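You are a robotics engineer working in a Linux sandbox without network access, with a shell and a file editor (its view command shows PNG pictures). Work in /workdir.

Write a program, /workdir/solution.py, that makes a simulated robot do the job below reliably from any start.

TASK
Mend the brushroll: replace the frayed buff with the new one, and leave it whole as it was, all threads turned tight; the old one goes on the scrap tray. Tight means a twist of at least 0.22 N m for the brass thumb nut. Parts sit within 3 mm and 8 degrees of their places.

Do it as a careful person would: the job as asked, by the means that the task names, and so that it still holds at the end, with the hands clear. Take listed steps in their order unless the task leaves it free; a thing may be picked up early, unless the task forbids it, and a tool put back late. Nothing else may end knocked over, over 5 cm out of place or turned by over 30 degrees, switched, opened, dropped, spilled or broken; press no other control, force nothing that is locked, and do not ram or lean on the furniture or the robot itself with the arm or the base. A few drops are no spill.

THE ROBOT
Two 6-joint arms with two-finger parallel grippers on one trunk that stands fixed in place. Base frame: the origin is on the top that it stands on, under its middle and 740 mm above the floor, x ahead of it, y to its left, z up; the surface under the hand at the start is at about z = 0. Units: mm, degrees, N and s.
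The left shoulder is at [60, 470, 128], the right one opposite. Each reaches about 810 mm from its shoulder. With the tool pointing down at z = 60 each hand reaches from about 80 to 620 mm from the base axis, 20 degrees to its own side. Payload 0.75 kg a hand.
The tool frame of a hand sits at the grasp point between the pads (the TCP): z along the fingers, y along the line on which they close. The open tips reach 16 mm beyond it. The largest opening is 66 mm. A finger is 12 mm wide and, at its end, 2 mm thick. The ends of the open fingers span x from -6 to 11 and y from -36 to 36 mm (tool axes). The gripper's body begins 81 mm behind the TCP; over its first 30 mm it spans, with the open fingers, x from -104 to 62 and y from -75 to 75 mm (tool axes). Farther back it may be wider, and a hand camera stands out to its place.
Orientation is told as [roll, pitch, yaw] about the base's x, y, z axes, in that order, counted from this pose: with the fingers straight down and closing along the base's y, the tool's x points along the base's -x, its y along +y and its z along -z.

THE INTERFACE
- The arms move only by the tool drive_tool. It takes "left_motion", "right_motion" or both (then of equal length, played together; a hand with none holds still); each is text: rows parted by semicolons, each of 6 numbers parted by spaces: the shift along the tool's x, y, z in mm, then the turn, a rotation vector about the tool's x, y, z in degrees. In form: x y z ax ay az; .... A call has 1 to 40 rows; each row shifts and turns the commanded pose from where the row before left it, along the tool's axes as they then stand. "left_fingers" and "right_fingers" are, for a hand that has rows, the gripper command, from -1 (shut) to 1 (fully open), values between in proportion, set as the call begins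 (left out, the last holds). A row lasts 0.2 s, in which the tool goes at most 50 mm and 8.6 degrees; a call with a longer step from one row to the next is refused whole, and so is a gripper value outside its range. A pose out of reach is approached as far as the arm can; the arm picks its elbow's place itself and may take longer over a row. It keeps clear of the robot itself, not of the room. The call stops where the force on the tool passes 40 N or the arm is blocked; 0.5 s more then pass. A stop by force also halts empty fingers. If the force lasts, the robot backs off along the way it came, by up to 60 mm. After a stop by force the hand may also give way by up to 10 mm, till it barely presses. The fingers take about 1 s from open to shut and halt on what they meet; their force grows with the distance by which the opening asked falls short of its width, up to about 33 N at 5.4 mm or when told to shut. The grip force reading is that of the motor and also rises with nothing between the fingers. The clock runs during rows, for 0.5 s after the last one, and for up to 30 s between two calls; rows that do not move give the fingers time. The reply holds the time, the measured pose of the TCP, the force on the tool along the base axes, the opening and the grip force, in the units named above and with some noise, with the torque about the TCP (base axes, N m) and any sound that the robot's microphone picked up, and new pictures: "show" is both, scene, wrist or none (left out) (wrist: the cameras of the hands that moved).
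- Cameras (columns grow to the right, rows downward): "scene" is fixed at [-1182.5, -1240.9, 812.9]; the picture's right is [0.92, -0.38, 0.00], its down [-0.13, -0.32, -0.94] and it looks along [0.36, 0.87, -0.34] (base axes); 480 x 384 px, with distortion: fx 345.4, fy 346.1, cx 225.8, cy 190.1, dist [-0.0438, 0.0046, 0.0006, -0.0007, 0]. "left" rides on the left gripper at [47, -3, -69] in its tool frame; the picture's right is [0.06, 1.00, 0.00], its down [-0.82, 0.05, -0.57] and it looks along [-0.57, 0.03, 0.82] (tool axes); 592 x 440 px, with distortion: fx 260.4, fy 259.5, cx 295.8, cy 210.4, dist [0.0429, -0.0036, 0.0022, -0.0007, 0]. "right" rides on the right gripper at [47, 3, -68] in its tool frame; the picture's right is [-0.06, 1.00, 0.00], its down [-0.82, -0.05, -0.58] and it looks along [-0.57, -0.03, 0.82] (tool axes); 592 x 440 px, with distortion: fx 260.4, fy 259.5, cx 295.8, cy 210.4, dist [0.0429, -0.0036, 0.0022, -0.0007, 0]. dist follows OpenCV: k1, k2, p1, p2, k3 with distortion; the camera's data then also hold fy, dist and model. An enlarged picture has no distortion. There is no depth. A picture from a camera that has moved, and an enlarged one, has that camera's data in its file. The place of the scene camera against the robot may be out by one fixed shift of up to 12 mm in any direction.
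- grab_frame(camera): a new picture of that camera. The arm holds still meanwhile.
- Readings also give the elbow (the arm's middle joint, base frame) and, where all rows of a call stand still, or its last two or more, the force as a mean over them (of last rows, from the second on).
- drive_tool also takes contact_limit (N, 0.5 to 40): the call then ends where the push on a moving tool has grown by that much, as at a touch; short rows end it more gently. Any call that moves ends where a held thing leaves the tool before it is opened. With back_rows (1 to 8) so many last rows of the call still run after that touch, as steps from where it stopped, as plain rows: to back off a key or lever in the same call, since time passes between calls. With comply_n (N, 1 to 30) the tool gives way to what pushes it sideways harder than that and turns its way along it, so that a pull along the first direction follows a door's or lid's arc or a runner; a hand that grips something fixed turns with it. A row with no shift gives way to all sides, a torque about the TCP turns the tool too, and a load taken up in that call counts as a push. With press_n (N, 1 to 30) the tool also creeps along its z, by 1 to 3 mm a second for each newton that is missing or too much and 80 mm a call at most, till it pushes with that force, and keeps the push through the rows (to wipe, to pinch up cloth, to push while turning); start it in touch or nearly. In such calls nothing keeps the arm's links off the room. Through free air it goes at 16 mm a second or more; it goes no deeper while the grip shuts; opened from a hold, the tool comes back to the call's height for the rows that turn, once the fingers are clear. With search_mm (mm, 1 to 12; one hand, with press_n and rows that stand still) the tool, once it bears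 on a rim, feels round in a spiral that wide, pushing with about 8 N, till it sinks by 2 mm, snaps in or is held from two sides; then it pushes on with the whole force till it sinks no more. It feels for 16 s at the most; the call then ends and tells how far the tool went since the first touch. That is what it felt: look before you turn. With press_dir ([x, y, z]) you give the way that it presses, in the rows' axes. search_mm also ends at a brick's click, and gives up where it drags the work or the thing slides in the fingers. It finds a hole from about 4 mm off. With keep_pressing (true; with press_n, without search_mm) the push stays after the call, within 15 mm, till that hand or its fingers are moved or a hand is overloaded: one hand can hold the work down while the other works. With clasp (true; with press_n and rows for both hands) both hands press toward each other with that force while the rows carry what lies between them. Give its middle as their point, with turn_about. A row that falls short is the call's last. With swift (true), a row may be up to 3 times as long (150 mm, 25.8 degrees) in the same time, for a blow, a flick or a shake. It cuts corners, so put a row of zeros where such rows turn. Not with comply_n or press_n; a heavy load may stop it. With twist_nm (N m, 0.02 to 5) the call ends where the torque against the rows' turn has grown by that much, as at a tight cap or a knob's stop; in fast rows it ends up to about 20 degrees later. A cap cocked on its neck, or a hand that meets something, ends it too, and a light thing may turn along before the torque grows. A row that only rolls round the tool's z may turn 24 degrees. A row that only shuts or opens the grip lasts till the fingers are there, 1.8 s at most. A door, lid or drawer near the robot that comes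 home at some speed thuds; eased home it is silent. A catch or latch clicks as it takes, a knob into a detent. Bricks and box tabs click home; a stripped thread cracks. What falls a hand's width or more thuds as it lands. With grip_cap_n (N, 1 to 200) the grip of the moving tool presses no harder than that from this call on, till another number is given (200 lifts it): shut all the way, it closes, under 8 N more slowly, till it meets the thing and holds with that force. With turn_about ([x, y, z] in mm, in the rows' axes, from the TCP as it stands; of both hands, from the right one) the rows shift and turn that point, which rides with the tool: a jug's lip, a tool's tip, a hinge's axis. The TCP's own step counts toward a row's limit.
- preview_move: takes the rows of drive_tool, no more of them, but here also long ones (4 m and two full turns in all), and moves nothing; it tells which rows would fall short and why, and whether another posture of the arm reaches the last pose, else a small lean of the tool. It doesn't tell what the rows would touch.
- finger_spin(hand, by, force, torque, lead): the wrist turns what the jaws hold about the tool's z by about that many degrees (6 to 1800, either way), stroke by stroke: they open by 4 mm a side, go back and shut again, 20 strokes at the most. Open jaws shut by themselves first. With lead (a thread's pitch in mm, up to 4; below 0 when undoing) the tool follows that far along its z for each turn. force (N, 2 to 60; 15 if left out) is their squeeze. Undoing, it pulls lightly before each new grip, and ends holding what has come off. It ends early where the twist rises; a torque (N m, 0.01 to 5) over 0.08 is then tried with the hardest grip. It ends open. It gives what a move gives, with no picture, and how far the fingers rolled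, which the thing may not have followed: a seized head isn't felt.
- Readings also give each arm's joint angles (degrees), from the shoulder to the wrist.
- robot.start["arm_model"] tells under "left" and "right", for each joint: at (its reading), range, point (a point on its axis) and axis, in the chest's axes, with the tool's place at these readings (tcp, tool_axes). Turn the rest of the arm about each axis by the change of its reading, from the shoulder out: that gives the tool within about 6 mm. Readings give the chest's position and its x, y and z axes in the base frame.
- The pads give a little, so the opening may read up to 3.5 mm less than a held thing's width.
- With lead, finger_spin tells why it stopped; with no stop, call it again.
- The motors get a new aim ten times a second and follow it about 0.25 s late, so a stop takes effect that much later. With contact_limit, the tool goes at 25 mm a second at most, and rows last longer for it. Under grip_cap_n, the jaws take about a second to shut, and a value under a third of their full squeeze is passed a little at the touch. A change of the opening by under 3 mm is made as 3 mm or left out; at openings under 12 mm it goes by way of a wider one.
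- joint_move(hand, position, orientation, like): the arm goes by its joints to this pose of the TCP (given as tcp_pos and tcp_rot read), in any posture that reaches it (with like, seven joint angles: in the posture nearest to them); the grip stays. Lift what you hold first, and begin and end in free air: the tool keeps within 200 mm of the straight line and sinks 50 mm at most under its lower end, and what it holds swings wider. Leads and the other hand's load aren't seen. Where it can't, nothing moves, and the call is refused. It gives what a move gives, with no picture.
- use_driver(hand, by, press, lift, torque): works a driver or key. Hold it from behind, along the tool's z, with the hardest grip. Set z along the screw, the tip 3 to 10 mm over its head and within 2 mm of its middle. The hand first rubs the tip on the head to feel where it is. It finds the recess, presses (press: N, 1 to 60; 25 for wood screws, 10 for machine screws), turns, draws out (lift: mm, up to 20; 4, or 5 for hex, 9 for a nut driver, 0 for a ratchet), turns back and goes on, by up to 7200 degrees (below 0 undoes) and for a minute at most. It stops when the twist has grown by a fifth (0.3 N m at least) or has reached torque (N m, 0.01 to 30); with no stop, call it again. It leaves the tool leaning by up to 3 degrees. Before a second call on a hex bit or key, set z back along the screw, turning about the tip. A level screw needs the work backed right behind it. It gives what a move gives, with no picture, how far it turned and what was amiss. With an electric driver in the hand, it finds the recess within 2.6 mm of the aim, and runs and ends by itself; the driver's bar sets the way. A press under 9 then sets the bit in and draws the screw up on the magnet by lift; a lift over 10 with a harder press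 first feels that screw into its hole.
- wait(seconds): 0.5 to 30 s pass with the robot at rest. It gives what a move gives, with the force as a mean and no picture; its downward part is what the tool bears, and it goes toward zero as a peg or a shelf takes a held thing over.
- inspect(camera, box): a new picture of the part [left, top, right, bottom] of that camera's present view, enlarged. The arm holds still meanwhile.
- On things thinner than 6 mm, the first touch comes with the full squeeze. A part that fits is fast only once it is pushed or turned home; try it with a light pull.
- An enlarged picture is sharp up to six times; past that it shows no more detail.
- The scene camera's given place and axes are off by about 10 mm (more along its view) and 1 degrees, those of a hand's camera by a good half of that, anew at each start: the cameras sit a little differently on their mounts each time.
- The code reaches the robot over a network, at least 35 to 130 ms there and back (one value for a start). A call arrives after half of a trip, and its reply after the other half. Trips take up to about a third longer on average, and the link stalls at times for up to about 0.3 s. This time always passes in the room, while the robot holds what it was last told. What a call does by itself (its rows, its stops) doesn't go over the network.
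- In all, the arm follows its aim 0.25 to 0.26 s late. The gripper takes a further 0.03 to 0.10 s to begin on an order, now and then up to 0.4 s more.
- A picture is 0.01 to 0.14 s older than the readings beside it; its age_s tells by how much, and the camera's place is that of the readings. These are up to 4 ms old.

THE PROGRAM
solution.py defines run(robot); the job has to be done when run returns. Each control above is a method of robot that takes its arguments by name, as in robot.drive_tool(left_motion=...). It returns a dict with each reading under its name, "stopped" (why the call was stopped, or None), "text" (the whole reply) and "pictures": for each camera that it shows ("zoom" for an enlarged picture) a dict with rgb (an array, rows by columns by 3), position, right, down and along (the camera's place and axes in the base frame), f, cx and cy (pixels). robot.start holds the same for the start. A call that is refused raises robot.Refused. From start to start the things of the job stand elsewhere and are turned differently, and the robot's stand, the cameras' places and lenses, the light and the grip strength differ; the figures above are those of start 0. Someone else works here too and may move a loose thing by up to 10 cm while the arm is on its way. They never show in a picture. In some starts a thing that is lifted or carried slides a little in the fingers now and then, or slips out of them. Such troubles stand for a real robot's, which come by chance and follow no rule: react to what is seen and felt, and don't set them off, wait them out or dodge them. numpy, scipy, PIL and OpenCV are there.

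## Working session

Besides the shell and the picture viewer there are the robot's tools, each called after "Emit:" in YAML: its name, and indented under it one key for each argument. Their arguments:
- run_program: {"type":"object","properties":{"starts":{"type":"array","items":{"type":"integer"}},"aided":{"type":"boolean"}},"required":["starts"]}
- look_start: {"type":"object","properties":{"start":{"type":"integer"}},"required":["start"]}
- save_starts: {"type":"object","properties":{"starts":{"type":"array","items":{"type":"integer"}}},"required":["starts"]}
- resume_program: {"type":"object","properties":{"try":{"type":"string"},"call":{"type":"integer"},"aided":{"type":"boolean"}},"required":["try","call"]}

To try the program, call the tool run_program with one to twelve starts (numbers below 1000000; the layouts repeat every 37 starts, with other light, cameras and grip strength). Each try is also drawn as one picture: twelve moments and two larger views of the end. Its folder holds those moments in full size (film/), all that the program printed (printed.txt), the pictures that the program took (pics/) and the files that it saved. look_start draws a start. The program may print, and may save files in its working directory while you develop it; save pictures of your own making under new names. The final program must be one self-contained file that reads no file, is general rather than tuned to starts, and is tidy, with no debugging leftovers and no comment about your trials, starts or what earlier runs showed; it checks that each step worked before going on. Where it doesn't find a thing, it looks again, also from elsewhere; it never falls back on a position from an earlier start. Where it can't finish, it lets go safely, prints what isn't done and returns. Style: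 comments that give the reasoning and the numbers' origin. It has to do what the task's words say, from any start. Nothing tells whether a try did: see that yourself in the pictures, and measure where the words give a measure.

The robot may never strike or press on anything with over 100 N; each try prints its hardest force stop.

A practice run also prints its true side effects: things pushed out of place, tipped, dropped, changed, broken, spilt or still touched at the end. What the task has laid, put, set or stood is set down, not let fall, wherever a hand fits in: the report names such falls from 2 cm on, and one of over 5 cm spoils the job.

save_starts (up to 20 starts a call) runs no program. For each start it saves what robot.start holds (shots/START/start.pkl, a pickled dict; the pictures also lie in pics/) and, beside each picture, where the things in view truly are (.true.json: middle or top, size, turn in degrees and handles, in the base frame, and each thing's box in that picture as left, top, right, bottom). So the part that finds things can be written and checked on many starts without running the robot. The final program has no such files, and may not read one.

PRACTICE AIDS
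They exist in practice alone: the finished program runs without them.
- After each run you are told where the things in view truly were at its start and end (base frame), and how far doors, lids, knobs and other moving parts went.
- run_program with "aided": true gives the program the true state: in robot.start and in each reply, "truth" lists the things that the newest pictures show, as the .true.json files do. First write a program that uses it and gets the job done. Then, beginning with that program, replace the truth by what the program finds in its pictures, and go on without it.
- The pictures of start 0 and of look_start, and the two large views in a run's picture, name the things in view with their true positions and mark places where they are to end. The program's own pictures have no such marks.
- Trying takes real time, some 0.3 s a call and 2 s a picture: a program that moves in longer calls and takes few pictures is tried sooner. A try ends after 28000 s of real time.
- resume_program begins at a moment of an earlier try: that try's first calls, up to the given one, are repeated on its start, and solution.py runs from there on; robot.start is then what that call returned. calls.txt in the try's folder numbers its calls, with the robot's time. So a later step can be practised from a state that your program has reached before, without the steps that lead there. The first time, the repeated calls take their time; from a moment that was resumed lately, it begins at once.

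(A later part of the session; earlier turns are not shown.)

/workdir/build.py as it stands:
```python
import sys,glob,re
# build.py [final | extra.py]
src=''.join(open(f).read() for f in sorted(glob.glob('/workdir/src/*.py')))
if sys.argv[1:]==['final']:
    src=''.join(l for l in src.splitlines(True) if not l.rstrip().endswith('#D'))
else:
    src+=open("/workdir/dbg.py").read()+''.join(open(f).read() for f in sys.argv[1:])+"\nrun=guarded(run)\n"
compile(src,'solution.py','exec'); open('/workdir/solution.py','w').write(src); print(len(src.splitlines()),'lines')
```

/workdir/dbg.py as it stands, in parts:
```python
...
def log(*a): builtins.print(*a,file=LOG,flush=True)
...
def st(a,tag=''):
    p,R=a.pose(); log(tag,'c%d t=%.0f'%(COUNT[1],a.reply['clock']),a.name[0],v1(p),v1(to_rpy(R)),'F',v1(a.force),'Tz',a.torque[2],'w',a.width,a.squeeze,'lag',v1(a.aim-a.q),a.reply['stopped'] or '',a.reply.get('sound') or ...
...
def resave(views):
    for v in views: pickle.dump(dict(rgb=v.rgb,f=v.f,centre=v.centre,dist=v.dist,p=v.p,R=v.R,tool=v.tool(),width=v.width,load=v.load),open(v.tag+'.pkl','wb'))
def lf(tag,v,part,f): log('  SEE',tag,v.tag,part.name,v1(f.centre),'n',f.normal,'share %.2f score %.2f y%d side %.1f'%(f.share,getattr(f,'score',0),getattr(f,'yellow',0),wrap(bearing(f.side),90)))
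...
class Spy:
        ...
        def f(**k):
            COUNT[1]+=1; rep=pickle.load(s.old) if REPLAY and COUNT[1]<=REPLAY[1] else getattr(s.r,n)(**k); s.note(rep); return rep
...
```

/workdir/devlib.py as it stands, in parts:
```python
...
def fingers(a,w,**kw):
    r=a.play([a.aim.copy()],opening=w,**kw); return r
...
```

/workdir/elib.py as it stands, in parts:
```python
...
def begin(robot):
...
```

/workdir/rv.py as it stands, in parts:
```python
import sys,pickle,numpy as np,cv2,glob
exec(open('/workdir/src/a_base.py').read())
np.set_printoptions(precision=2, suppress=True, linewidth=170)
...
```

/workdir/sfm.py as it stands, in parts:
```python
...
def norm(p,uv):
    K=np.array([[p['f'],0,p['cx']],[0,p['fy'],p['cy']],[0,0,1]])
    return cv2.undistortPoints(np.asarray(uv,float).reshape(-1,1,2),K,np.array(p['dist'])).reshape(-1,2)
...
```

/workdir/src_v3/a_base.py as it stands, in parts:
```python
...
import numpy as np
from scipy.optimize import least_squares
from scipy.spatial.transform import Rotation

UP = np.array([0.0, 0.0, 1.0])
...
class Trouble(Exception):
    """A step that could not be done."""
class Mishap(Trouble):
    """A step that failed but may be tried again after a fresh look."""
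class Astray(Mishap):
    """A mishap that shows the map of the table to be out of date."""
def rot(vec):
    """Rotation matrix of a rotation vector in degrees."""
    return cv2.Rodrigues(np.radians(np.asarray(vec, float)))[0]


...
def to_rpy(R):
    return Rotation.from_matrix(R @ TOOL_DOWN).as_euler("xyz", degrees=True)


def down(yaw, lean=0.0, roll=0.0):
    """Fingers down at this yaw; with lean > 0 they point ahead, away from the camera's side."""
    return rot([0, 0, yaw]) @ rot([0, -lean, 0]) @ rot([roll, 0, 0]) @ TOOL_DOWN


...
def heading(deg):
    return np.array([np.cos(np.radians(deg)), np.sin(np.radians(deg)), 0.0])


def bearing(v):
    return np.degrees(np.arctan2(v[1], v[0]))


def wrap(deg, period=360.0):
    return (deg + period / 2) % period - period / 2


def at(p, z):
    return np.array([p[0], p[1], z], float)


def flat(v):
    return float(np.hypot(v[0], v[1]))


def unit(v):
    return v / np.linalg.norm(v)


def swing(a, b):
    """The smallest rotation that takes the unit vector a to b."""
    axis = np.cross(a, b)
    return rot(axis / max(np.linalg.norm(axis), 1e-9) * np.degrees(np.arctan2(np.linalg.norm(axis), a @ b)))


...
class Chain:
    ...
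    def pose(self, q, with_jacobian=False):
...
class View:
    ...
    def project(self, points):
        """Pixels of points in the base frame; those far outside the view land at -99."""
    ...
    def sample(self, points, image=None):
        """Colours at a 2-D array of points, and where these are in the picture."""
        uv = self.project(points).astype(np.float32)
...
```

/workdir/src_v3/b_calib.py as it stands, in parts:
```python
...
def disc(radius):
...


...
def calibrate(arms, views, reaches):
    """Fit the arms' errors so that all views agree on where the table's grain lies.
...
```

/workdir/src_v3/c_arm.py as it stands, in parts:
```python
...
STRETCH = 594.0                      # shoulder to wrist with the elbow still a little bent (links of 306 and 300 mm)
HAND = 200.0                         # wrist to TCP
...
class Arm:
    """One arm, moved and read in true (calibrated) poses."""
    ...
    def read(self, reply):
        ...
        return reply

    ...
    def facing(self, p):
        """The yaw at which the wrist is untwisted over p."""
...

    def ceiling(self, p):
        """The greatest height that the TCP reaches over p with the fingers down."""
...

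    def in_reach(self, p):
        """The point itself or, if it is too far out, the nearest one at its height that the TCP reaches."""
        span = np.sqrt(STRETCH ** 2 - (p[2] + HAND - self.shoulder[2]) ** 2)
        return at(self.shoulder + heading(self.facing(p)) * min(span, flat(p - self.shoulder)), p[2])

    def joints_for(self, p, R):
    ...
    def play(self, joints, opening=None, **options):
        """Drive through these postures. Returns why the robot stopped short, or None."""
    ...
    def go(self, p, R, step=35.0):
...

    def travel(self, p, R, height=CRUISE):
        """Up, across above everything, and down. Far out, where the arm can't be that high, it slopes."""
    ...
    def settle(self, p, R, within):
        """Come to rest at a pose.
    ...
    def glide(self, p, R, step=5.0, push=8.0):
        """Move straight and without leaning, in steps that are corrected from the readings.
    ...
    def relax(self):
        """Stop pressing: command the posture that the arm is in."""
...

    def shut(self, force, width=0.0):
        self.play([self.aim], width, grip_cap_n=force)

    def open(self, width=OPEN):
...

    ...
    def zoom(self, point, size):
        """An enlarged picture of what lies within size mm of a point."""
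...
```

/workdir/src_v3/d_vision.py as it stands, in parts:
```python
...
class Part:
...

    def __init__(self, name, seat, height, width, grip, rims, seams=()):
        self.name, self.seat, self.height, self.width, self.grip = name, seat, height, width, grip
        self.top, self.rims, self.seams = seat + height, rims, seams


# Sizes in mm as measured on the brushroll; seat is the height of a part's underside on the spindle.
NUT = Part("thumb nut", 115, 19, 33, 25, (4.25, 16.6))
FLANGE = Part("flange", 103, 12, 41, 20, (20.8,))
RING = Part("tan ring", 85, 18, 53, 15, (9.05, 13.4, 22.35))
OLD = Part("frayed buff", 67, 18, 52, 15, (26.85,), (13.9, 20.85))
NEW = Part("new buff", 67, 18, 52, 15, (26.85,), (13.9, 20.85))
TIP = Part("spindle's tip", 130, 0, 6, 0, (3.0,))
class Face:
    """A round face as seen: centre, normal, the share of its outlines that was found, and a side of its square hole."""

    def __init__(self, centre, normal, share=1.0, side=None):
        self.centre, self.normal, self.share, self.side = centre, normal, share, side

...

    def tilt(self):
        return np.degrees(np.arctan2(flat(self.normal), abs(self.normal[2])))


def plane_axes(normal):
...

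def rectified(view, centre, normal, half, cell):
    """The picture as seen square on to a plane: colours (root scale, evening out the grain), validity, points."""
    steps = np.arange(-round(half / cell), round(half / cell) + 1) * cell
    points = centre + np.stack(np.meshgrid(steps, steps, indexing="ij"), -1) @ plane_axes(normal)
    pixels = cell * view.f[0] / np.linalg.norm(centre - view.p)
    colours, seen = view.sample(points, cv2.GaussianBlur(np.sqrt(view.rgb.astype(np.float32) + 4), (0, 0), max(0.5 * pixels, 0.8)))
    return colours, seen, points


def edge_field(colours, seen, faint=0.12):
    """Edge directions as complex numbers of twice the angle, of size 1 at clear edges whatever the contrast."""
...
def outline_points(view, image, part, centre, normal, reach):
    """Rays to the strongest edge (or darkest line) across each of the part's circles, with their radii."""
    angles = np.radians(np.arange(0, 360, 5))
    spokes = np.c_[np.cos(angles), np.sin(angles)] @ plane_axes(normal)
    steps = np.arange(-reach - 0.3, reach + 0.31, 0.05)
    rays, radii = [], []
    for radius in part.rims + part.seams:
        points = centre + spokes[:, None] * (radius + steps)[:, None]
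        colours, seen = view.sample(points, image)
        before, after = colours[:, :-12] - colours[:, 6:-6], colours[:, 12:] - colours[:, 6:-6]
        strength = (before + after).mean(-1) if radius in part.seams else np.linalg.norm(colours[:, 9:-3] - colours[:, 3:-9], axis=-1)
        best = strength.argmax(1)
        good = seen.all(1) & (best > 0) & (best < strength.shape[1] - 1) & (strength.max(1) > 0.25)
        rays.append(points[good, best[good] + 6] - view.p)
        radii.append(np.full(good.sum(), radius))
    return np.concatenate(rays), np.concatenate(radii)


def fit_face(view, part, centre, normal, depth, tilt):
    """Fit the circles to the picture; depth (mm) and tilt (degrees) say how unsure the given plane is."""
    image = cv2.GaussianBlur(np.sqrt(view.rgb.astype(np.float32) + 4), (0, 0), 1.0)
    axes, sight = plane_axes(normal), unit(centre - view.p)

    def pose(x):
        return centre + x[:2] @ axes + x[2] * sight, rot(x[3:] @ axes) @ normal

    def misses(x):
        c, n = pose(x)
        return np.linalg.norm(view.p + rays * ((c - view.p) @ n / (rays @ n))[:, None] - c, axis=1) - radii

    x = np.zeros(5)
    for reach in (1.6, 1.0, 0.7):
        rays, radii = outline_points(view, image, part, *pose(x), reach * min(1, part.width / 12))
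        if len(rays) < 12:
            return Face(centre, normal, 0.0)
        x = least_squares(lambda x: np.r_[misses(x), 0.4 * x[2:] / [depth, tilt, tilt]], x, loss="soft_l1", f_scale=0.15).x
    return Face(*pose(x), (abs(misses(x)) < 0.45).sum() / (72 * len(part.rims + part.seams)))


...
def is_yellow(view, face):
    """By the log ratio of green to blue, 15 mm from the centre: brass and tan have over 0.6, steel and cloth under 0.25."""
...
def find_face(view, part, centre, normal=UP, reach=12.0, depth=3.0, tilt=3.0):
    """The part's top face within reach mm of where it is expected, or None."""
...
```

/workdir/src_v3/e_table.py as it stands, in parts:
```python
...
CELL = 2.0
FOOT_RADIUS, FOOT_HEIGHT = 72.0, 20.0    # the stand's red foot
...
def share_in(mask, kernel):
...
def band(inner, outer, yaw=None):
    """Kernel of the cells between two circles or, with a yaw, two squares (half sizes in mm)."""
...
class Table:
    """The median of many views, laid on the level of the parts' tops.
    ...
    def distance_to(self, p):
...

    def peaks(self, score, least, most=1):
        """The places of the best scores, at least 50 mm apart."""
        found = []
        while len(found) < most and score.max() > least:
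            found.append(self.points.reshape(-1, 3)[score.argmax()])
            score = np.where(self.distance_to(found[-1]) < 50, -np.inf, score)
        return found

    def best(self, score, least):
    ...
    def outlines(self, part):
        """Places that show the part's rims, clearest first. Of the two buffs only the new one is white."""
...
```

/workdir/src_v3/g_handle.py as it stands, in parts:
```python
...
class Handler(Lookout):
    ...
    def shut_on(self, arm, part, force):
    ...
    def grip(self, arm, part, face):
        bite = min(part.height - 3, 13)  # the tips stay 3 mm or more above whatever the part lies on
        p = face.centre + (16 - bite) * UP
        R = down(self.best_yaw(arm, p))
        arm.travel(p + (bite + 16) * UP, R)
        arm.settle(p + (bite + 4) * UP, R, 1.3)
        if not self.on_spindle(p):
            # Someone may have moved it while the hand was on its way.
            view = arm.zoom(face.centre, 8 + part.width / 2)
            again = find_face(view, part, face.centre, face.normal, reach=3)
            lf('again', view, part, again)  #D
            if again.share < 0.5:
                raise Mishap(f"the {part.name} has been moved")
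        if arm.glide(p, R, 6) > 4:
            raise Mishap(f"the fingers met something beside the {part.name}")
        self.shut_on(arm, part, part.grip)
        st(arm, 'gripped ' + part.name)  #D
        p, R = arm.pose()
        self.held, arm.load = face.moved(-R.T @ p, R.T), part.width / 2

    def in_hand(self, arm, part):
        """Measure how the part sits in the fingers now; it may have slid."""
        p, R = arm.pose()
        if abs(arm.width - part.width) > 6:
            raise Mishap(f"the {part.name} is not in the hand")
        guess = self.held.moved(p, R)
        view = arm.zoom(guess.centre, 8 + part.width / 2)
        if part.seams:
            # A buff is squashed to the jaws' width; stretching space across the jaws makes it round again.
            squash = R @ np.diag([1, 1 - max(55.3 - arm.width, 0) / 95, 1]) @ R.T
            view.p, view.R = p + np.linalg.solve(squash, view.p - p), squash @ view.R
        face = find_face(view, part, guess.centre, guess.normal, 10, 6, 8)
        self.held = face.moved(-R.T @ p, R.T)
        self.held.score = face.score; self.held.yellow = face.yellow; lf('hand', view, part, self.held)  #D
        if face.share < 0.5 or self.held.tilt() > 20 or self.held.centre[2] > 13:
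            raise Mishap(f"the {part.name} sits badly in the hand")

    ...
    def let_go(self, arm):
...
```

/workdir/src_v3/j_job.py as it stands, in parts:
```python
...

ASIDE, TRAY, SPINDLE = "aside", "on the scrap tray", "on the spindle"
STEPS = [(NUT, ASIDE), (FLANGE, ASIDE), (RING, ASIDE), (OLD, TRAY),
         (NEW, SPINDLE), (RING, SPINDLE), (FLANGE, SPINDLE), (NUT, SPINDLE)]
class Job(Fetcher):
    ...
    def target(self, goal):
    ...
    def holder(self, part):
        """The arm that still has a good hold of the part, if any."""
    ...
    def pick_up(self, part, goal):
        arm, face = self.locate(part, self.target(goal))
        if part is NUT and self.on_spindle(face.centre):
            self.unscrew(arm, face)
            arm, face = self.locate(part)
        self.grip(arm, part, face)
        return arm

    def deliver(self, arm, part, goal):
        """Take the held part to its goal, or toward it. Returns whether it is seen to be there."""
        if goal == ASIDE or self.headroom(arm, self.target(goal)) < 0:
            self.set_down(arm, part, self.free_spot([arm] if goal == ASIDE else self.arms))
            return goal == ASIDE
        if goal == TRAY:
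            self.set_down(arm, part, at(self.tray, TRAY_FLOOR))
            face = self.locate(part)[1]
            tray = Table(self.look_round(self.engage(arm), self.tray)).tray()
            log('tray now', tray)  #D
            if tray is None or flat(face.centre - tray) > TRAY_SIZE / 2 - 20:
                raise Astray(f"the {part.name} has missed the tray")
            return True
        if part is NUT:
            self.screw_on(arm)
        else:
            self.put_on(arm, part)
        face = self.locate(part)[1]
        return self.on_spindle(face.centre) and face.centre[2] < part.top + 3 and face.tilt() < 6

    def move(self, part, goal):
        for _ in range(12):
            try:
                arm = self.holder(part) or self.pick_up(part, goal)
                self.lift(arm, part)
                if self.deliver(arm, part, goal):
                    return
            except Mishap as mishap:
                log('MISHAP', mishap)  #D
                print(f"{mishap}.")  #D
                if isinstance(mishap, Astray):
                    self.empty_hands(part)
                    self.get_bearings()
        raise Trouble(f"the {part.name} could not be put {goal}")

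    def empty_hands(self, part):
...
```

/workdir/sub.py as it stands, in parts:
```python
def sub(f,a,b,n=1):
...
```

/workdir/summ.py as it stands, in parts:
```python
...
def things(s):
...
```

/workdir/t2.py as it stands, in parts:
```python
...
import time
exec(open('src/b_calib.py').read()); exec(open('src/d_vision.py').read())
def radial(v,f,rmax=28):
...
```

View /workdir/m1.png

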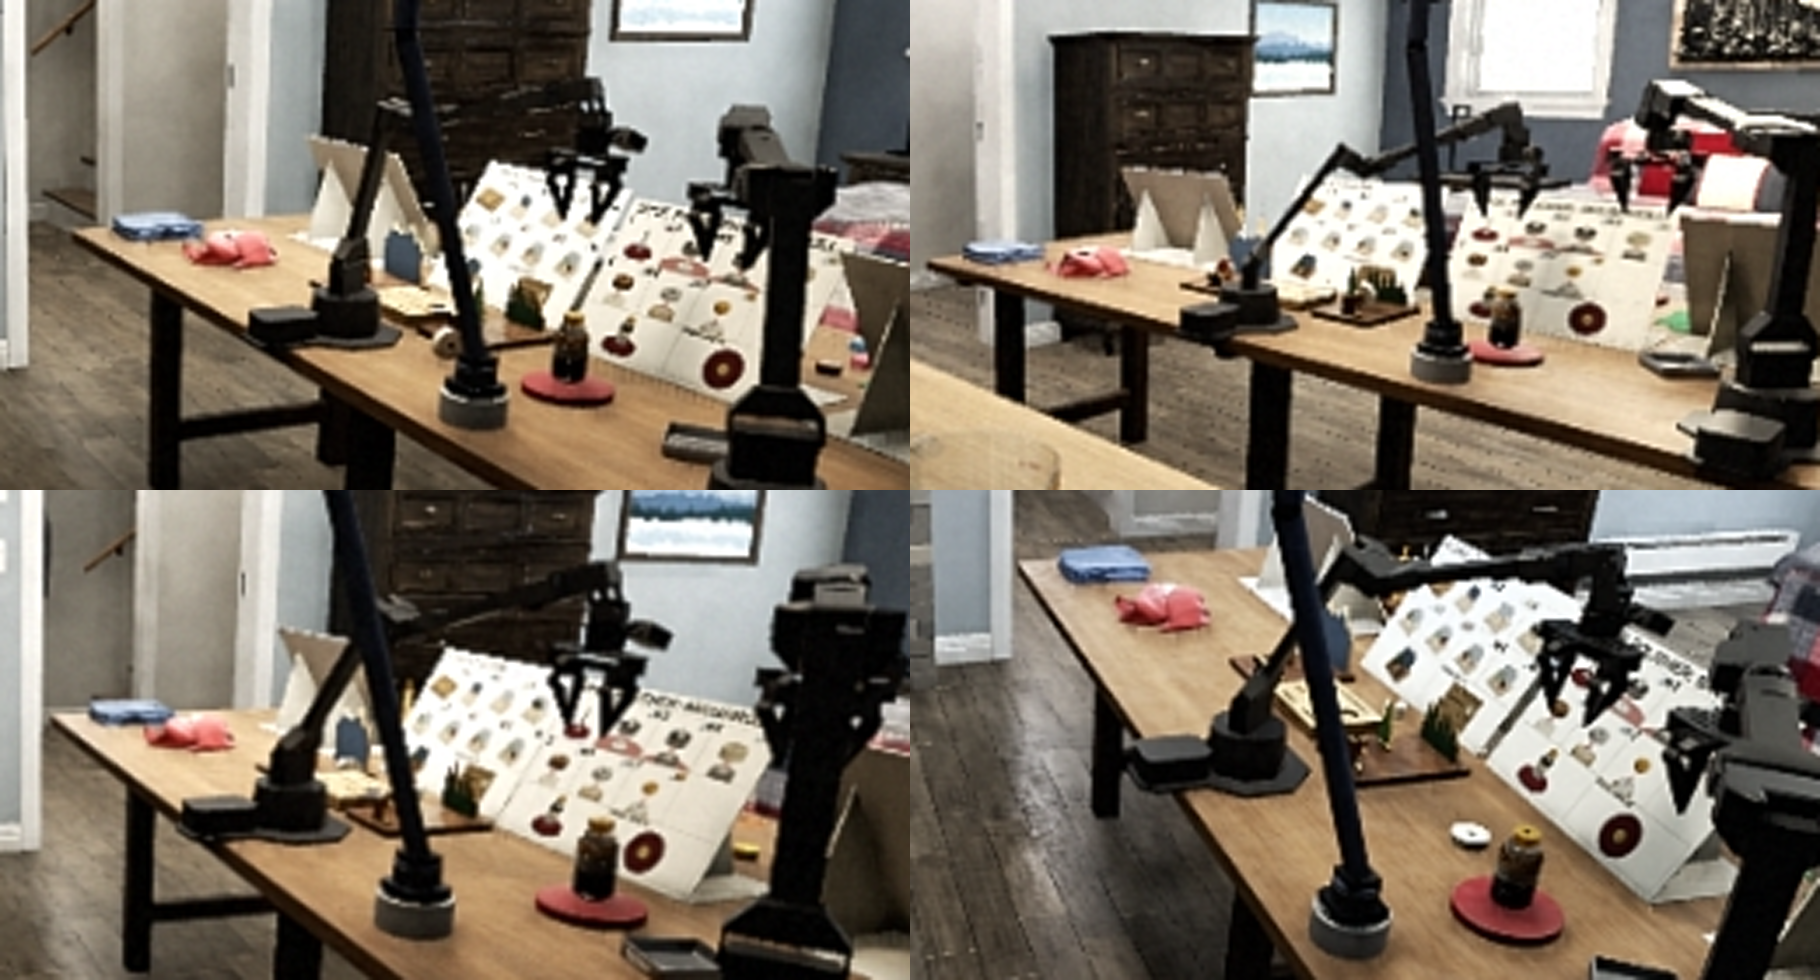

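```bash
cd /workdir && cat > p.py <<'E'
from sub import sub
sub('src/a_base.py','from scipy.optimize import least_squares\n','from scipy.optimize import least_squares, minimize\n')
sub('src/a_base.py','''def swing(a, b):''','''def tilt_of(v):
    return np.degrees(np.arctan2(flat(v), v[2]))


def swing(a, b):''')
sub('src/d_vision.py','''        self.top, self.rims, self.seams = seat + height, rims, seams
''','''        self.top, self.rims, self.seams = seat + height, rims, seams
        # All its circles: radius, height above the part's middle, and whether they face up (1) or down (-1).
        self.circles = [(r, height / 2, 1) for r in rims + seams] + (underside or [(r, -height / 2, -1) for r in rims + seams])

    def rise(self, tilt):
        """The height of its middle above what it rests on, at a tilt in degrees."""
        return abs(heading(tilt)) @ [self.height / 2, self.width / 2, 0]
''')
sub('src/d_vision.py','grip, rims, seams=()):','grip, rims, seams=(), underside=None):')
sub('src/d_vision.py','25, (4.25, 16.6))','25, (4.25, 16.6), underside=[(16.6, -4.5, -1), (10, -9.5, -1), (4.25, -9.5, -1)])')
sub('src/d_vision.py','''
    def tilt(self):
        return np.degrees(np.arctan2(flat(self.normal), abs(self.normal[2])))
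''','')
sub('src/d_vision.py','share=1.0, side=None):','share, side=np.zeros(3)):')
sub('src/d_vision.py','''def rectified(''','''def spokes_round(normal, count):
    angles = np.linspace(0, 2 * np.pi, count, endpoint=False)
    return np.c_[np.cos(angles), np.sin(angles)] @ plane_axes(normal)


def smooth(view, pixels):
    """A picture's colours on a root scale, which evens out the camera's grain, and blurred."""
    return cv2.GaussianBlur(np.sqrt(view.rgb.astype(np.float32) + 4), (0, 0), pixels)


def rectified(''')
sub('src/d_vision.py','colours (root scale, evening out the grain), validity','colours, validity')
sub('src/d_vision.py','cv2.GaussianBlur(np.sqrt(view.rgb.astype(np.float32) + 4), (0, 0), max(0.5 * pixels, 0.8))','smooth(view, max(0.5 * pixels, 0.8))')
sub('src/d_vision.py','''    angles = np.radians(np.arange(0, 360, 5))
    spokes = np.c_[np.cos(angles), np.sin(angles)] @ plane_axes(normal)
''','''    spokes = spokes_round(normal, 72)
''')
sub('src/d_vision.py','''    image = cv2.GaussianBlur(np.sqrt(view.rgb.astype(np.float32) + 4), (0, 0), 1.0)
''','''    image = smooth(view, 1.0)
''')
sub('src/d_vision.py','''    angles = np.radians(np.arange(0, 360, 5))
    colours, _ = view.sample(face.centre + 15 * (np.c_[np.cos(angles), np.sin(angles)] @ plane_axes(face.normal))[None])
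''','''    colours, _ = view.sample(face.centre + 15 * spokes_round(face.normal, 72)[None])
''')
open('src/d_vision.py','a').write('''

def contour(part, middle, normal, eye):
    """The points of a part's circles that show to an eye, and their tangents."""
    spokes, sight = spokes_round(normal, 36), unit(eye - middle)
    shown = [spokes[(side * normal @ sight > 0.2) | ((radius > part.width / 2 - 1) & (spokes @ sight > 0.2))]
             for radius, _, side in part.circles]
    points = [middle + level * normal + radius * out for (radius, level, _), out in zip(part.circles, shown)]
    return np.concatenate(points), np.cross(normal, np.concatenate(shown))


def find_tumbled(views, part, near):
    """The top face of a part that lies any way up within 25 mm of a place, from views all round it.

    All poses are tried against blurred edges, and the best are refined against sharper ones."""
    fields = []
    for view in views:
        edges = edge_field(smooth(view, 0.8), np.ones(view.rgb.shape[:2]))
        edges, pixels = np.dstack([edges.real, edges.imag]).astype(np.float32), view.f[0] / np.linalg.norm(near - view.p)
        fields.append({blur: cv2.GaussianBlur(edges, (0, 0), blur * pixels) for blur in (1.5, 0.6, 0.2)})

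    def agreement(middles, normal, blur):
        total, count, middle = np.zeros(len(middles)), 1, middles.mean(0)
        for view, field in zip(views, fields):
            points, tangents = contour(part, middle, normal, view.p)
            if len(points):
                uv, shifts = view.project(points), view.project(middles) - view.project(middle)
                across = -np.exp(2j * np.angle((view.project(points + tangents) - uv) @ [1j, 1]))
                found = cv2.remap(field[blur], (uv + shifts[:, None]).astype(np.float32), None, cv2.INTER_LINEAR)
                total, count = total + found[..., 0] @ across.real + found[..., 1] @ across.imag, count + len(points)
        return total / count

    def refined(middle, normal, blur):
        def turned(x):
            return rot(2 * x[3:] @ plane_axes(normal)) @ normal
        fit = minimize(lambda x: -agreement((middle + x[:3])[None], turned(x), blur)[0], np.zeros(5), method="Nelder-Mead",
                       options={"initial_simplex": 3 * blur * np.eye(6, 5, -1), "xatol": 0.1, "fatol": 1e-3})
        return -fit.fun, middle + fit.x[:3], turned(fit.x)

    steps, guesses = np.arange(-24, 25, 3.0), []
    grid = np.stack(np.meshgrid(steps, steps, np.arange(0, 21, 4.0)), -1).reshape(-1, 3)    # it may lie on the foot or a board
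    for tilt in range(0, 181 if part is NUT else 91, 10):
        middles = grid + at(near, part.rise(tilt))
        for turn in np.linspace(0, 360, int(36 * heading(tilt)[1]) + 1, endpoint=False):
            normal = rot(tilt * heading(turn)) @ UP
            scores = agreement(middles, normal, 1.5)
            guesses.append((scores.max(), middles[scores.argmax()], normal))
    for keep, blur in ((20, 0.6), (4, 0.2)):
        guesses = [refined(middle, normal, blur) for _, middle, normal in sorted(guesses, key=lambda guess: -guess[0])[:keep]]
    share, middle, normal = max(guesses, key=lambda guess: guess[0])
    normal = normal if part is NUT or normal[2] > 0 else -normal          # the other parts are alike on both sides
    return Face(middle + normal * part.height / 2, normal, share)
''')
open('src/e_table.py','a').write('''
    def blobs(self, part, before):
        """Small patches that may be the part, whichever way it lies: white ones for the new buff, else such as are new."""
        if part is NEW:
            strength = self.white * (2 * (self.colour[..., 2] - self.colour[..., 0])) ** 2    # pale boards are less blue
        else:
            strength = (before.wood | before.red) & self.seen & ~(self.wood | self.red | self.paper)
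        score = share_in(strength, band(0, 15)) - share_in(strength, band(36, 46))
        return self.peaks(score * (share_in(self.paper, band(0, 14)) < 0.01), 0.25, 10)

    def buff_at_foot(self, axis):
        """The middle of the disc that best covers what grey or white sticks out from the stand's foot, or None."""
        distance = self.distance_to(axis)
        votes = (1.0 * self.grey - self.wood) * (distance > FOOT_RADIUS + 2)
        return self.best((share_in(votes, band(0, 27)) - 2 * share_in(votes > 0, band(32, 40))) * (distance < 110), 0.04)
''')
sub('src/c_arm.py','''        self.play([self.aim], width, grip_cap_n=force)
''','''        self.play([self.aim] * (4 if width else 1), width, grip_cap_n=force)
''')
E
cat sub.py; python p.py
cat > src/f_look.py <<'E'


# ---------------------------------------------------------------- looking

# Where the left hand looks from at first (x, y, z, yaw, lean), the right one mirrored: the views
# cover the table, and differ enough in height and turn for the calibration to tell the errors apart.
SURVEY = [(300, 250, 270, 0, 0), (270, 130, 250, 0, 0), (150, 150, 260, 0, 0), (150, 250, 200, -40, -10),
          (230, 200, 190, -85, 5), (220, 130, 195, -30, 15), (200, 180, 220, 40, -12), (210, 60, 260, -110, 0)]
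# The same for the table's two ends, where a part may have rolled.
FAR_ENDS = [(260, 380, 260, 0, 0), (260, 520, 260, 10, 0), (230, 680, 260, 50, 0), (120, 760, 260, 80, 0),
            (330, 760, 260, 45, 5), (330, 640, 260, 20, 5), (260, 560, 260, -60, 0)]
ORNAMENTS = 290.0                    # beyond this y the table holds ornaments, up to 112 mm high
# Points on the gripper in its own frame: its body's front, the corner of its camera, and its open fingertips.
BODY = np.array([(x, y, -81) for x in np.linspace(-104, 62, 7) for y in np.linspace(-75, 75, 7)] + [(64, 0, -57)])
FINGERTIPS = np.array([(0, -35, 16), (0, 35, 16)])


class Lookout:
    """Keeps track of where things are, with the hands' cameras."""

    def __init__(self, robot):
        self.arms = [Arm(robot, "left"), Arm(robot, "right")]
        self.working = self.table = self.first_table = self.axis = self.tray = None
        self.spots = {}                  # the middle of the top of each part that is off the spindle

    def park(self, arm):
        home = np.array([230, arm.side * 380, 280.0])
        if np.linalg.norm(arm.pose(arm.aim)[0] - home) > 5:
            arm.travel(home, down(0))

    def engage(self, arm):
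        """One hand works at a time; the other keeps out of its way."""
        self.park(self.arms[arm.side > 0])
        self.working = arm
        return arm

    def on_spindle(self, p):
        return flat(p - self.axis) < 20

    def headroom(self, arm, p):
        """How much higher (mm) the arm reaches over a place than the work there needs."""
        return arm.ceiling(p) - (175 if self.on_spindle(p) else 70)

    def arm_for(self, place, then=None):
        """The arm that best reaches both places or, if none does, the first. In a near tie the working arm goes on."""
        def margin(arm):
            here, there = self.headroom(arm, place), self.headroom(arm, place if then is None else then)
            both = min(here, there)
            return (both + 15 * (arm is self.working) if both > 0 else 0), here
        return max(self.arms, key=margin)

    def survey(self, stations):
        views = []
        for arm in self.arms:
            self.engage(arm)
            for x, y, z, yaw, lean in stations:
                arm.travel(np.array([x, arm.side * y, z]), down(arm.side * yaw, lean))
                views.append(arm.look())
        return views

    def get_bearings(self):
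        """Calibrate the arms, map the table, and find the stand and the tray; from more places if need be."""
        views = []
        for shift in (0, 40, -40):
            views += self.survey(np.add(SURVEY, [0, abs(shift), 0, shift, 0]))
            miss, shared = calibrate(self.arms, views, (30, 45, 8, 3))
            log('calib', miss, shared, *[a.errors for a in self.arms]); resave(views)  #D
            self.table = Table(views)
            stand, tray = self.table.stand(), self.table.tray()
            log('stand', stand, 'tray', tray)  #D
            if miss < 0.6 and shared > 60 and stand is not None and tray is not None:
                self.axis, self.tray, self.first_table = stand, tray, self.first_table or self.table
                return views
        raise Trouble("the stand and the scrap tray were not both found")

    def crowding(self, p, R):
        """How far (mm) the gripper in this pose would come inside a safe distance from other things."""
        def nearness(points, centre, radius, height):
            gaps = np.maximum(np.linalg.norm((points - centre)[:, :2], axis=1) - radius, points[:, 2] - height)
            return max(20 - gaps.min(), 0)

        body, tips = p + BODY @ R.T, p + FINGERTIPS @ R.T
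        low = [(self.axis, FOOT_RADIUS, FOOT_HEIGHT), (self.tray, 68, 24)] + [(spot, 27, 19) for spot in self.spots.values()]
        tall = [(self.axis, 27, NUT.top), (np.zeros(3), 40, np.inf)]       # the brushroll and the robot's trunk
        return (max((body[:, 0] - self.table.far_edge(body[:, 1])).max() - 8, 0)
                + max(np.minimum(body[:, 1] - ORNAMENTS, 125 - body[:, 2]).max(), 0) / 2
                + sum(nearness(body, *thing) for thing in low + tall)
                + 3 * max(nearness(tips, *thing) for thing in low if flat(p - thing[0]) > 25))

    def best_yaw(self, arm, p, yaws=None, lean=0.0):
        """Of these yaws the least twisted one that leaves the gripper room."""
        yaws = arm.facing(p) + np.arange(-150, 151, 10) if yaws is None else yaws
        return min(yaws, key=lambda yaw: self.awkwardness(arm, p, down(yaw, lean)))

    def awkwardness(self, arm, p, R):
        """The wrist's twist in degrees, with heavy penalties for crowding and for a wrist that is out of range."""
        wrist, twist = p - HAND * R[:, 2] - arm.shoulder, abs(arm.twist(p, R))
        strain = max(np.linalg.norm(wrist + 40 * UP) - STRETCH, 170 - flat(wrist), twist - 165, 0)
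        return twist + 8 * self.crowding(p, R) + 200 * strain

    def hover(self, arm, point, ahead=8.0):
        """Bring the camera over a point, with the TCP this far past it and the fingers above everything."""
        p, yaws = at(point, max(point[2] + 45, 165)), arm.facing(point) + np.arange(-150, 151, 10)
        yaw = self.best_yaw(arm, p, [yaw for yaw in yaws if arm.ceiling(p + ahead * heading(yaw)) >= p[2]] or [arm.facing(p)])
        arm.travel(arm.in_reach(p + ahead * heading(yaw)), down(yaw))

    def look_round(self, arm, p):
        """Three views from above a place, a third of a turn apart, so that nothing stays hidden by the fingers."""
        eye = arm.in_reach(np.array([np.clip(p[0], 130, 360), p[1], 240.0]))
        views = []
        for turn in (-120, 0, 120):
            arm.travel(eye, down(arm.facing(eye) + turn))
            views.append(arm.look())
        return views

    def sight(self, arm, part, centre):
        """Close looks from above at a part whose top should be about here: its face, or None."""
        threaded = self.on_spindle(centre)
        # On the spindle it may have stuck anywhere up to the tip. From above, the part under it then has
        # the same outline at another height; but yellow and grey parts take turns in the stack.
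        heights = np.arange(part.top, TIP.top + part.height + 4, 9) if threaded else [centre[2]]
        least = 0.82 if part is NUT and not threaded else 0.7     # upside down, the nut still shows two thirds of its outlines
        for ahead in (8, -20):           # from a second angle in case of glare
            self.hover(arm, centre, ahead)
            view = arm.zoom(centre, 25 + part.width / 2)
            for z in heights:
                face = find_face(view, part, at(centre, z), reach=25)
                lf('sight', view, part, face)  #D
                if face.share > least and (not threaded or is_yellow(view, face) == (part in (NUT, RING))):
                    return face
        return None

    def sight_aslant(self, arm, part, centre):
        """Slanting looks from all round at a part that may lie any way up: its face, or None."""
        views = []
        for turn in range(-150, 151, 60):
            eye = at(centre, 200) - 100 * heading(arm.facing(centre) + turn)      # the gripper's body is then above the leaflets
            eye = arm.in_reach(np.array([np.clip(eye[0], 130, 400), eye[1], eye[2]]))
            if flat(centre - eye) > 30:
                with suppress(Mishap):
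                    arm.travel(eye, down(bearing(centre - eye)))
                    views.append(arm.zoom(at(centre, 25), 35 + part.width / 2))
        if len(views) < 2:
            return None
        face = find_tumbled(views, part, centre)
        lf('aslant', views[0], part, face)  #D
        return face if face.share > 0.52 else None

    def places(self, part):
        """Where a part may be, likeliest first. A wider look is only taken when the places before it have failed."""
        last = self.spots.get(part, at(self.axis, part.top))
        yield last
        tried, views = [spot for other, spot in self.spots.items() if other is not part], []
        for look in (lambda: self.look_round(self.engage(self.arm_for(last)), last), self.get_bearings, lambda: self.survey(FAR_ENDS)):
            views += look()
            lying, tumbled = Table(views, part.height).outlines(part), Table(views, 0.65 * part.width).blobs(part, self.first_table)
            log('outlines', *lying, 'blobs', *tumbled)  #D
            for found, most in ((lying, 2), (tumbled, 4)):
                fresh = [at(p, part.height) for p in found if min(flat(p - other) for other in tried + [self.axis]) > 28][:most]
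                tried += fresh
                yield from fresh
            yield at(self.axis, part.top)

    def search(self, part, then=None):
        """Look for a part, with the arm that can take it on to a further place: that arm and the part's face, or None."""
        for place in self.places(part):
            with suppress(Mishap):
                arm = self.engage(self.arm_for(place, then))
                face = self.sight(arm, part, place) or (None if self.on_spindle(place) else self.sight_aslant(arm, part, place))
                if face:
                    self.spots[part] = face.centre
                    if self.on_spindle(face.centre):
                        del self.spots[part]
                    return arm, face
        return None

    def locate(self, part, then=None):
        found = self.search(part, then) or self.search(part, then)
        if not found:
            raise Trouble(f"the {part.name} is nowhere to be seen")
        return found

    def find_tip(self, arm):
        """Fix the spindle's axis from its tip. Returns the bearing of a side of its square shank."""
        tip = at(self.axis, TIP.top)
        self.hover(arm, tip, 42)         # the camera then looks straight down on it, past what the hand holds
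        view = arm.zoom(tip, 22)
        face = find_face(view, TIP, tip, reach=18, depth=0.1, tilt=0.1)
        lf('tip', view, TIP, face)  #D
        if face.share < 0.7:
            raise Astray("the spindle is not where it was")
        self.axis = at(face.centre, 0)
        return bearing(face.side)

    def free_spot(self, arms, room=58):
        """Bare wood that these arms reach, with about this much room round it, near the stand and far from the table's edge."""
        table = self.table
        taken = ~cv2.morphologyEx(table.wood.astype(np.uint8), cv2.MORPH_CLOSE, disc(5)).astype(bool)
        for p, radius in [(self.axis, FOOT_RADIUS), (self.tray, 70)] + [(spot, 27) for spot in self.spots.values()]:
            taken |= table.distance_to(p) < radius
        free = cv2.distanceTransform((~taken).astype(np.uint8), cv2.DIST_L2, 5) * CELL
        away, (x, y) = table.distance_to(self.axis), np.moveaxis(table.points, -1, 0)[:2]
        cost = away + 3 * np.maximum(165 - away, 0) + 8 * np.maximum(room - free, 0) + 2 * np.maximum(abs(x - 235) - 85, 0)
        cost += 3 * np.maximum(170 - np.hypot(x, y), 0)
        for arm in arms:
            cost += np.where(arm.ceiling(table.points) > 85, np.maximum(200 - arm.ceiling(table.points), 0), np.inf)
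        cost[(free < 40) | (away < 115) | (y > ORNAMENTS - 50)] = np.inf
        spots = table.peaks(-cost, -np.inf)
        if not spots:
            raise Trouble("there is no free place on the table")
        return at(spots[0], 0)
E
cat > p.py <<'E'
from sub import sub
sub('src/e_table.py','''    def peaks(self''','''    def far_edge(self, y):
        """The x at which the leaflets begin."""
        return np.interp(y, self.points[0, :, 1], self.points[self.paper.argmax(0), 0, 0])

    def peaks(self''')
sub('src/g_handle.py','self.held.tilt() > 20','tilt_of(-self.held.normal) > 20')
sub('src/j_job.py','face.tilt() < 6','tilt_of(face.normal) < 6')
sub('src/j_job.py','arm, face = self.locate(part, self.target(goal))','arm, face = self.lay_flat(part, self.target(goal))')
sub('src/g_handle.py','''        self.shut_on(arm, part, part.grip)
        st(arm, 'gripped ' + part.name)  #D
''','''        self.take_hold(arm, part, face)

    def take_hold(self, arm, part, face):
        self.shut_on(arm, part, part.grip)
        st(arm, 'gripped ' + part.name)  #D
''')
sub('src/c_arm.py','''    def in_reach(self, p):
        """The point itself or, if it is too far out, the nearest one at its height that the TCP reaches."""
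        span = np.sqrt(STRETCH ** 2 - (p[2] + HAND - self.shoulder[2]) ** 2)
        return at(self.shoulder + heading(self.facing(p)) * min(span, flat(p - self.shoulder)), p[2])
''','''    def in_reach(self, p):
        """The point itself or, if it is too far out or in, the nearest one at its height that the TCP reaches."""
        span = np.sqrt(STRETCH ** 2 - (p[2] + HAND - self.shoulder[2]) ** 2)
        return at(self.shoulder + heading(self.facing(p)) * np.clip(flat(p - self.shoulder), 170, span), p[2])
''')
E
python p.py
cat > src/h_fetch.py <<'E'


# ---------------------------------------------------------------- getting a part to lie flat and free

LEANS = (-40, -20, 0, 20, 40)        # leaning farther, the gripper's body would touch the table
CLEAR_OF_FOOT = 96.0                 # distance from the spindle at which a buff lies beside the foot, less the map's error
PINCH_FROM = 68.0                    # distance from which the fingers get at a buff's widest part past the foot


class Fetcher(Handler):
    """Rights parts that have tumbled, and frees a buff that is caught under the stand."""

    def lay_flat(self, part, then=None):
        """Like locate, but a part that is askew or on the stand's foot is first laid flat on the table."""
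        for _ in range(5):
            arm, face = self.locate(part, then)
            if self.on_spindle(face.centre) or (tilt_of(face.normal) < 12 and flat(face.centre - self.axis) > CLEAR_OF_FOOT - 4):
                return arm, face
            self.turn_up(arm, part, face)
        raise Mishap(f"the {part.name} will not lie flat")

    def righting_grips(self, arm, part, face):
        """Ways to take a tilted part across its level diameter: cost, pose, lean at the release, and the tilt left then."""
        tilt, middle = tilt_of(face.normal), face.centre - face.normal * part.height / 2
        for yaw in bearing(face.normal) + np.arange(0, 360, 180 if 12 < tilt < 168 else 15):
            slant = np.degrees(np.arctan2(-face.normal @ heading(yaw), face.normal[2]))      # in the sense of the hand's lean
            for lean in LEANS if middle[1] < ORNAMENTS else [0]:
                R = down(yaw, lean)
                p = middle - 10 * R[:, 2]                     # the tips go 6 mm past its middle, but stay off the table
                p[2] = max(p[2], middle[2] - part.rise(tilt) + 20)
                for release in range(LEANS[0], LEANS[-1] + 1, 5):
                    left = wrap(slant + release - lean)
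                    yield self.awkwardness(arm, p, R) + 2 * abs(lean) + 4 * abs(left) + 30 * max(abs(left) - 55, 0), p, R, release, left

    def turn_up(self, arm, part, face):
        """Carry a part to a free place and turn it toward upright by leaning the hand; from upside down that takes two goes."""
        _, p, R, release, left = min(self.righting_grips(arm, part, face), key=lambda grip: grip[0])
        log('turn up', _, p, to_rpy(R), release, left)  #D
        arm.travel(p - 50 * R[:, 2], R)
        arm.settle(p - 30 * R[:, 2], R, 1.5)
        if arm.glide(p, R, 6) > 5:
            self.let_go(arm)
            raise Mishap(f"the fingers met something beside the {part.name}")
        self.take_hold(arm, part, face)
        arm.glide(p + 40 * UP, R, 10, 12)
        del self.spots[part]
        spot = self.free_spot([arm], 85)
        self.spots[part] = at(spot, part.height)
        yaw = self.best_yaw(arm, at(spot, 25), lean=release)
        R, middle = down(yaw, release), self.held.centre - self.held.normal * part.height / 2

        def tcp(tilt):
            """Where the TCP is when the part, at this tilt, rests with its edge on the spot."""
            inward = np.sign(left) * heading(tilt) @ [part.width / 2, -part.height / 2, 0]
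            p = at(spot, part.rise(tilt)) + inward * heading(yaw) - R @ middle
            return at(p, max(p[2], 20))

        arm.travel(tcp(abs(left)) + 30 * UP, R)
        arm.glide(tcp(abs(left)), R, 6, 5)
        if abs(left) < 70:               # it pivots between the pads, down on its face
            arm.glide(tcp(0), R, 4, 6)
        st(arm, 'turned')  #D
        p, R = arm.pose()
        self.spots[part] = at(p + R @ middle, part.height)
        self.let_go(arm)

    def caught_buff(self):
        """Find the stand afresh. Returns the middle of a buff that shows at its foot, or None."""
        table = Table(self.look_round(self.engage(self.arm_for(self.axis)), self.axis))
        if table.stand() is None:
            table = Table(self.get_bearings())
        self.axis = table.stand()
        middle = table.buff_at_foot(self.axis)
        log('at foot', self.axis, middle, middle is not None and flat(middle - self.axis), time.strftime('%T'))  #D
        return middle

    def bear_down(self, seconds, way):
        """Hold the stand by its nut and press on it, which slowly squeezes out a buff from under its foot."""
        arm, guess = self.working, at(self.axis, NUT.top + 10)
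        self.hover(arm, guess + 25 * UP, -10)
        view = arm.zoom(guess, 70)
        # Riding on the buff, the stand leans by up to 20 degrees, which puts the nut 45 mm off its place.
        nut = max((find_face(view, NUT, guess + 130 * at(normal, 0), normal, 20, 12, 6)
                   for normal in [UP] + [rot(14 * heading(turn)) @ UP for turn in range(0, 360, 45)]), key=lambda face: face.share)
        lf('stand', view, NUT, nut)  #D
        if nut.share < 0.55:
            raise Mishap("the top of the stand is not seen")
        axis = unit(nut.centre - at(self.axis, nut.centre[2] - NUT.top + FOOT_HEIGHT))
        way = bearing(axis) if tilt_of(axis) > 5 else way
        p = nut.centre - 7 * axis + 11 * UP
        R = down(self.best_yaw(arm, p, [way, way + 180]))     # the jaws close across the way that it leans
        arm.travel(p + 28 * UP, R)
        arm.glide(p, R, 7)
        self.shut_on(arm, NUT, NUT.grip)
        if (nut.centre - NUT.top * axis)[2] - FOOT_RADIUS * flat(axis) > 9:
            # It balances on the buff; only with its rim on the table does the foot act as a wedge.
            p += 40 * heading(way) - 4 * UP
            arm.go(p, R, 2)
        arm.glide(p - 25 * UP, R, 5, 12)
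        st(arm, 'pressing')  #D
        for _ in range(int(np.ceil(seconds / 20))):
            arm.read(arm.robot.wait(seconds=20))
            st(arm, 'waited')  #D
        arm.relax()
        self.let_go(arm)

    def draw_out(self, middle):
        """Pinch the part of a buff that sticks out, leaning away from the brushroll, and pull it from under the foot."""
        out = unit(middle - self.axis)
        arm = self.engage(self.arm_for(middle + 100 * out))
        tips = at(self.axis + max(flat(middle - self.axis), 76) * out, 7)
        R = min(down(bearing(-out), 30), down(bearing(out), -30), key=lambda R: self.awkwardness(arm, tips - 16 * R[:, 2], R))
        p = tips - R @ [2.5, 0, 16]
        arm.travel(p + 15 * out + 40 * UP, R)
        arm.settle(p + 8 * out + 20 * UP, R, 1.5)
        if arm.glide(p, R, 6) < 5:
            arm.shut(20)
            st(arm, 'pinched')  #D
            if arm.width > 35:
                arm.go(p + 8 * UP + 45 * out, R, 0.7)
                arm.read(arm.robot.wait(seconds=8))
                st(arm, 'pulled')  #D
                arm.relax()
                arm.glide(at(arm.pose()[0], p[2]), R, 4, 5)
        arm.open()
        arm.go(arm.pose()[0] + 10 * out + 40 * UP, R, 10)

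    def free_new_buff(self, middle):
        """Work the buff out from under the stand, where it shows with its middle here or, with None, not at all."""
        for round_ in range(24):
            distance = 0 if middle is None else flat(middle - self.axis)
            with suppress(Mishap):
                if distance >= PINCH_FROM:
                    self.draw_out(middle)
                else:                    # it creeps by about a millimetre in 8 s
                    self.bear_down(min(8 * (PINCH_FROM + 3 - distance), 100), 135 * round_)
            before, middle = middle, self.caught_buff()
            if (middle is None and distance >= PINCH_FROM) or (middle is not None and flat(middle - self.axis) > CLEAR_OF_FOOT):
                self.spots[NEW] = at(before if middle is None else middle, NEW.height)
                self.get_bearings()
                return
        raise Trouble("the new buff is neither on the table nor to be got from under the stand")

    def ready_new_buff(self):
        """Before anything is taken apart, make sure that the new buff can be had."""
        self.spots[NEW] = at((self.table.outlines(NEW) + self.table.blobs(NEW, None) + [self.tray])[0], NEW.height)
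        middle = self.caught_buff()
        if (middle is not None and flat(middle - self.axis) < CLEAR_OF_FOOT) or not self.search(NEW):
            self.free_new_buff(middle)
E
cat > p.py <<'E'
from sub import sub
sub('src/j_job.py','''ASIDE, TRAY, SPINDLE = "aside", "on the scrap tray", "on the spindle"
STEPS = [(NUT''','''READY, ASIDE, TRAY, SPINDLE = "ready", "aside", "on the scrap tray", "on the spindle"
STEPS = [(NEW, READY), (NUT''')
sub('src/j_job.py','''                arm = self.holder(part) or''','''                if goal == READY:
                    self.empty_hands(part)
                    self.lay_flat(part)
                    return
                arm = self.holder(part) or''')
E
python p.py
cat > e23.py <<'E'
STEPS[1:]=[]
E
python build.py e23.py
```

```text
def sub(f,a,b,n=1):
    f='/workdir/'+f; s=open(f).read(); assert a in s,(f,a); open(f,'w').write(s.replace(a,b) if n==0 else s.replace(a,b,n))
1511 lines
```

```bash
cd /workdir && cat > p.py <<'E'
from sub import sub
sub('src/f_look.py','''        strain = max(np.linalg.norm(wrist + 40 * UP) - STRETCH, 170 - flat(wrist), twist - 165, 0)
''','''        strain = max(np.linalg.norm(wrist) - STRETCH + 25, 170 - flat(wrist), 0) + max(twist - 165, 0)
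''')
E
python p.py; python build.py e23.py
```

```text
1511 lines
```

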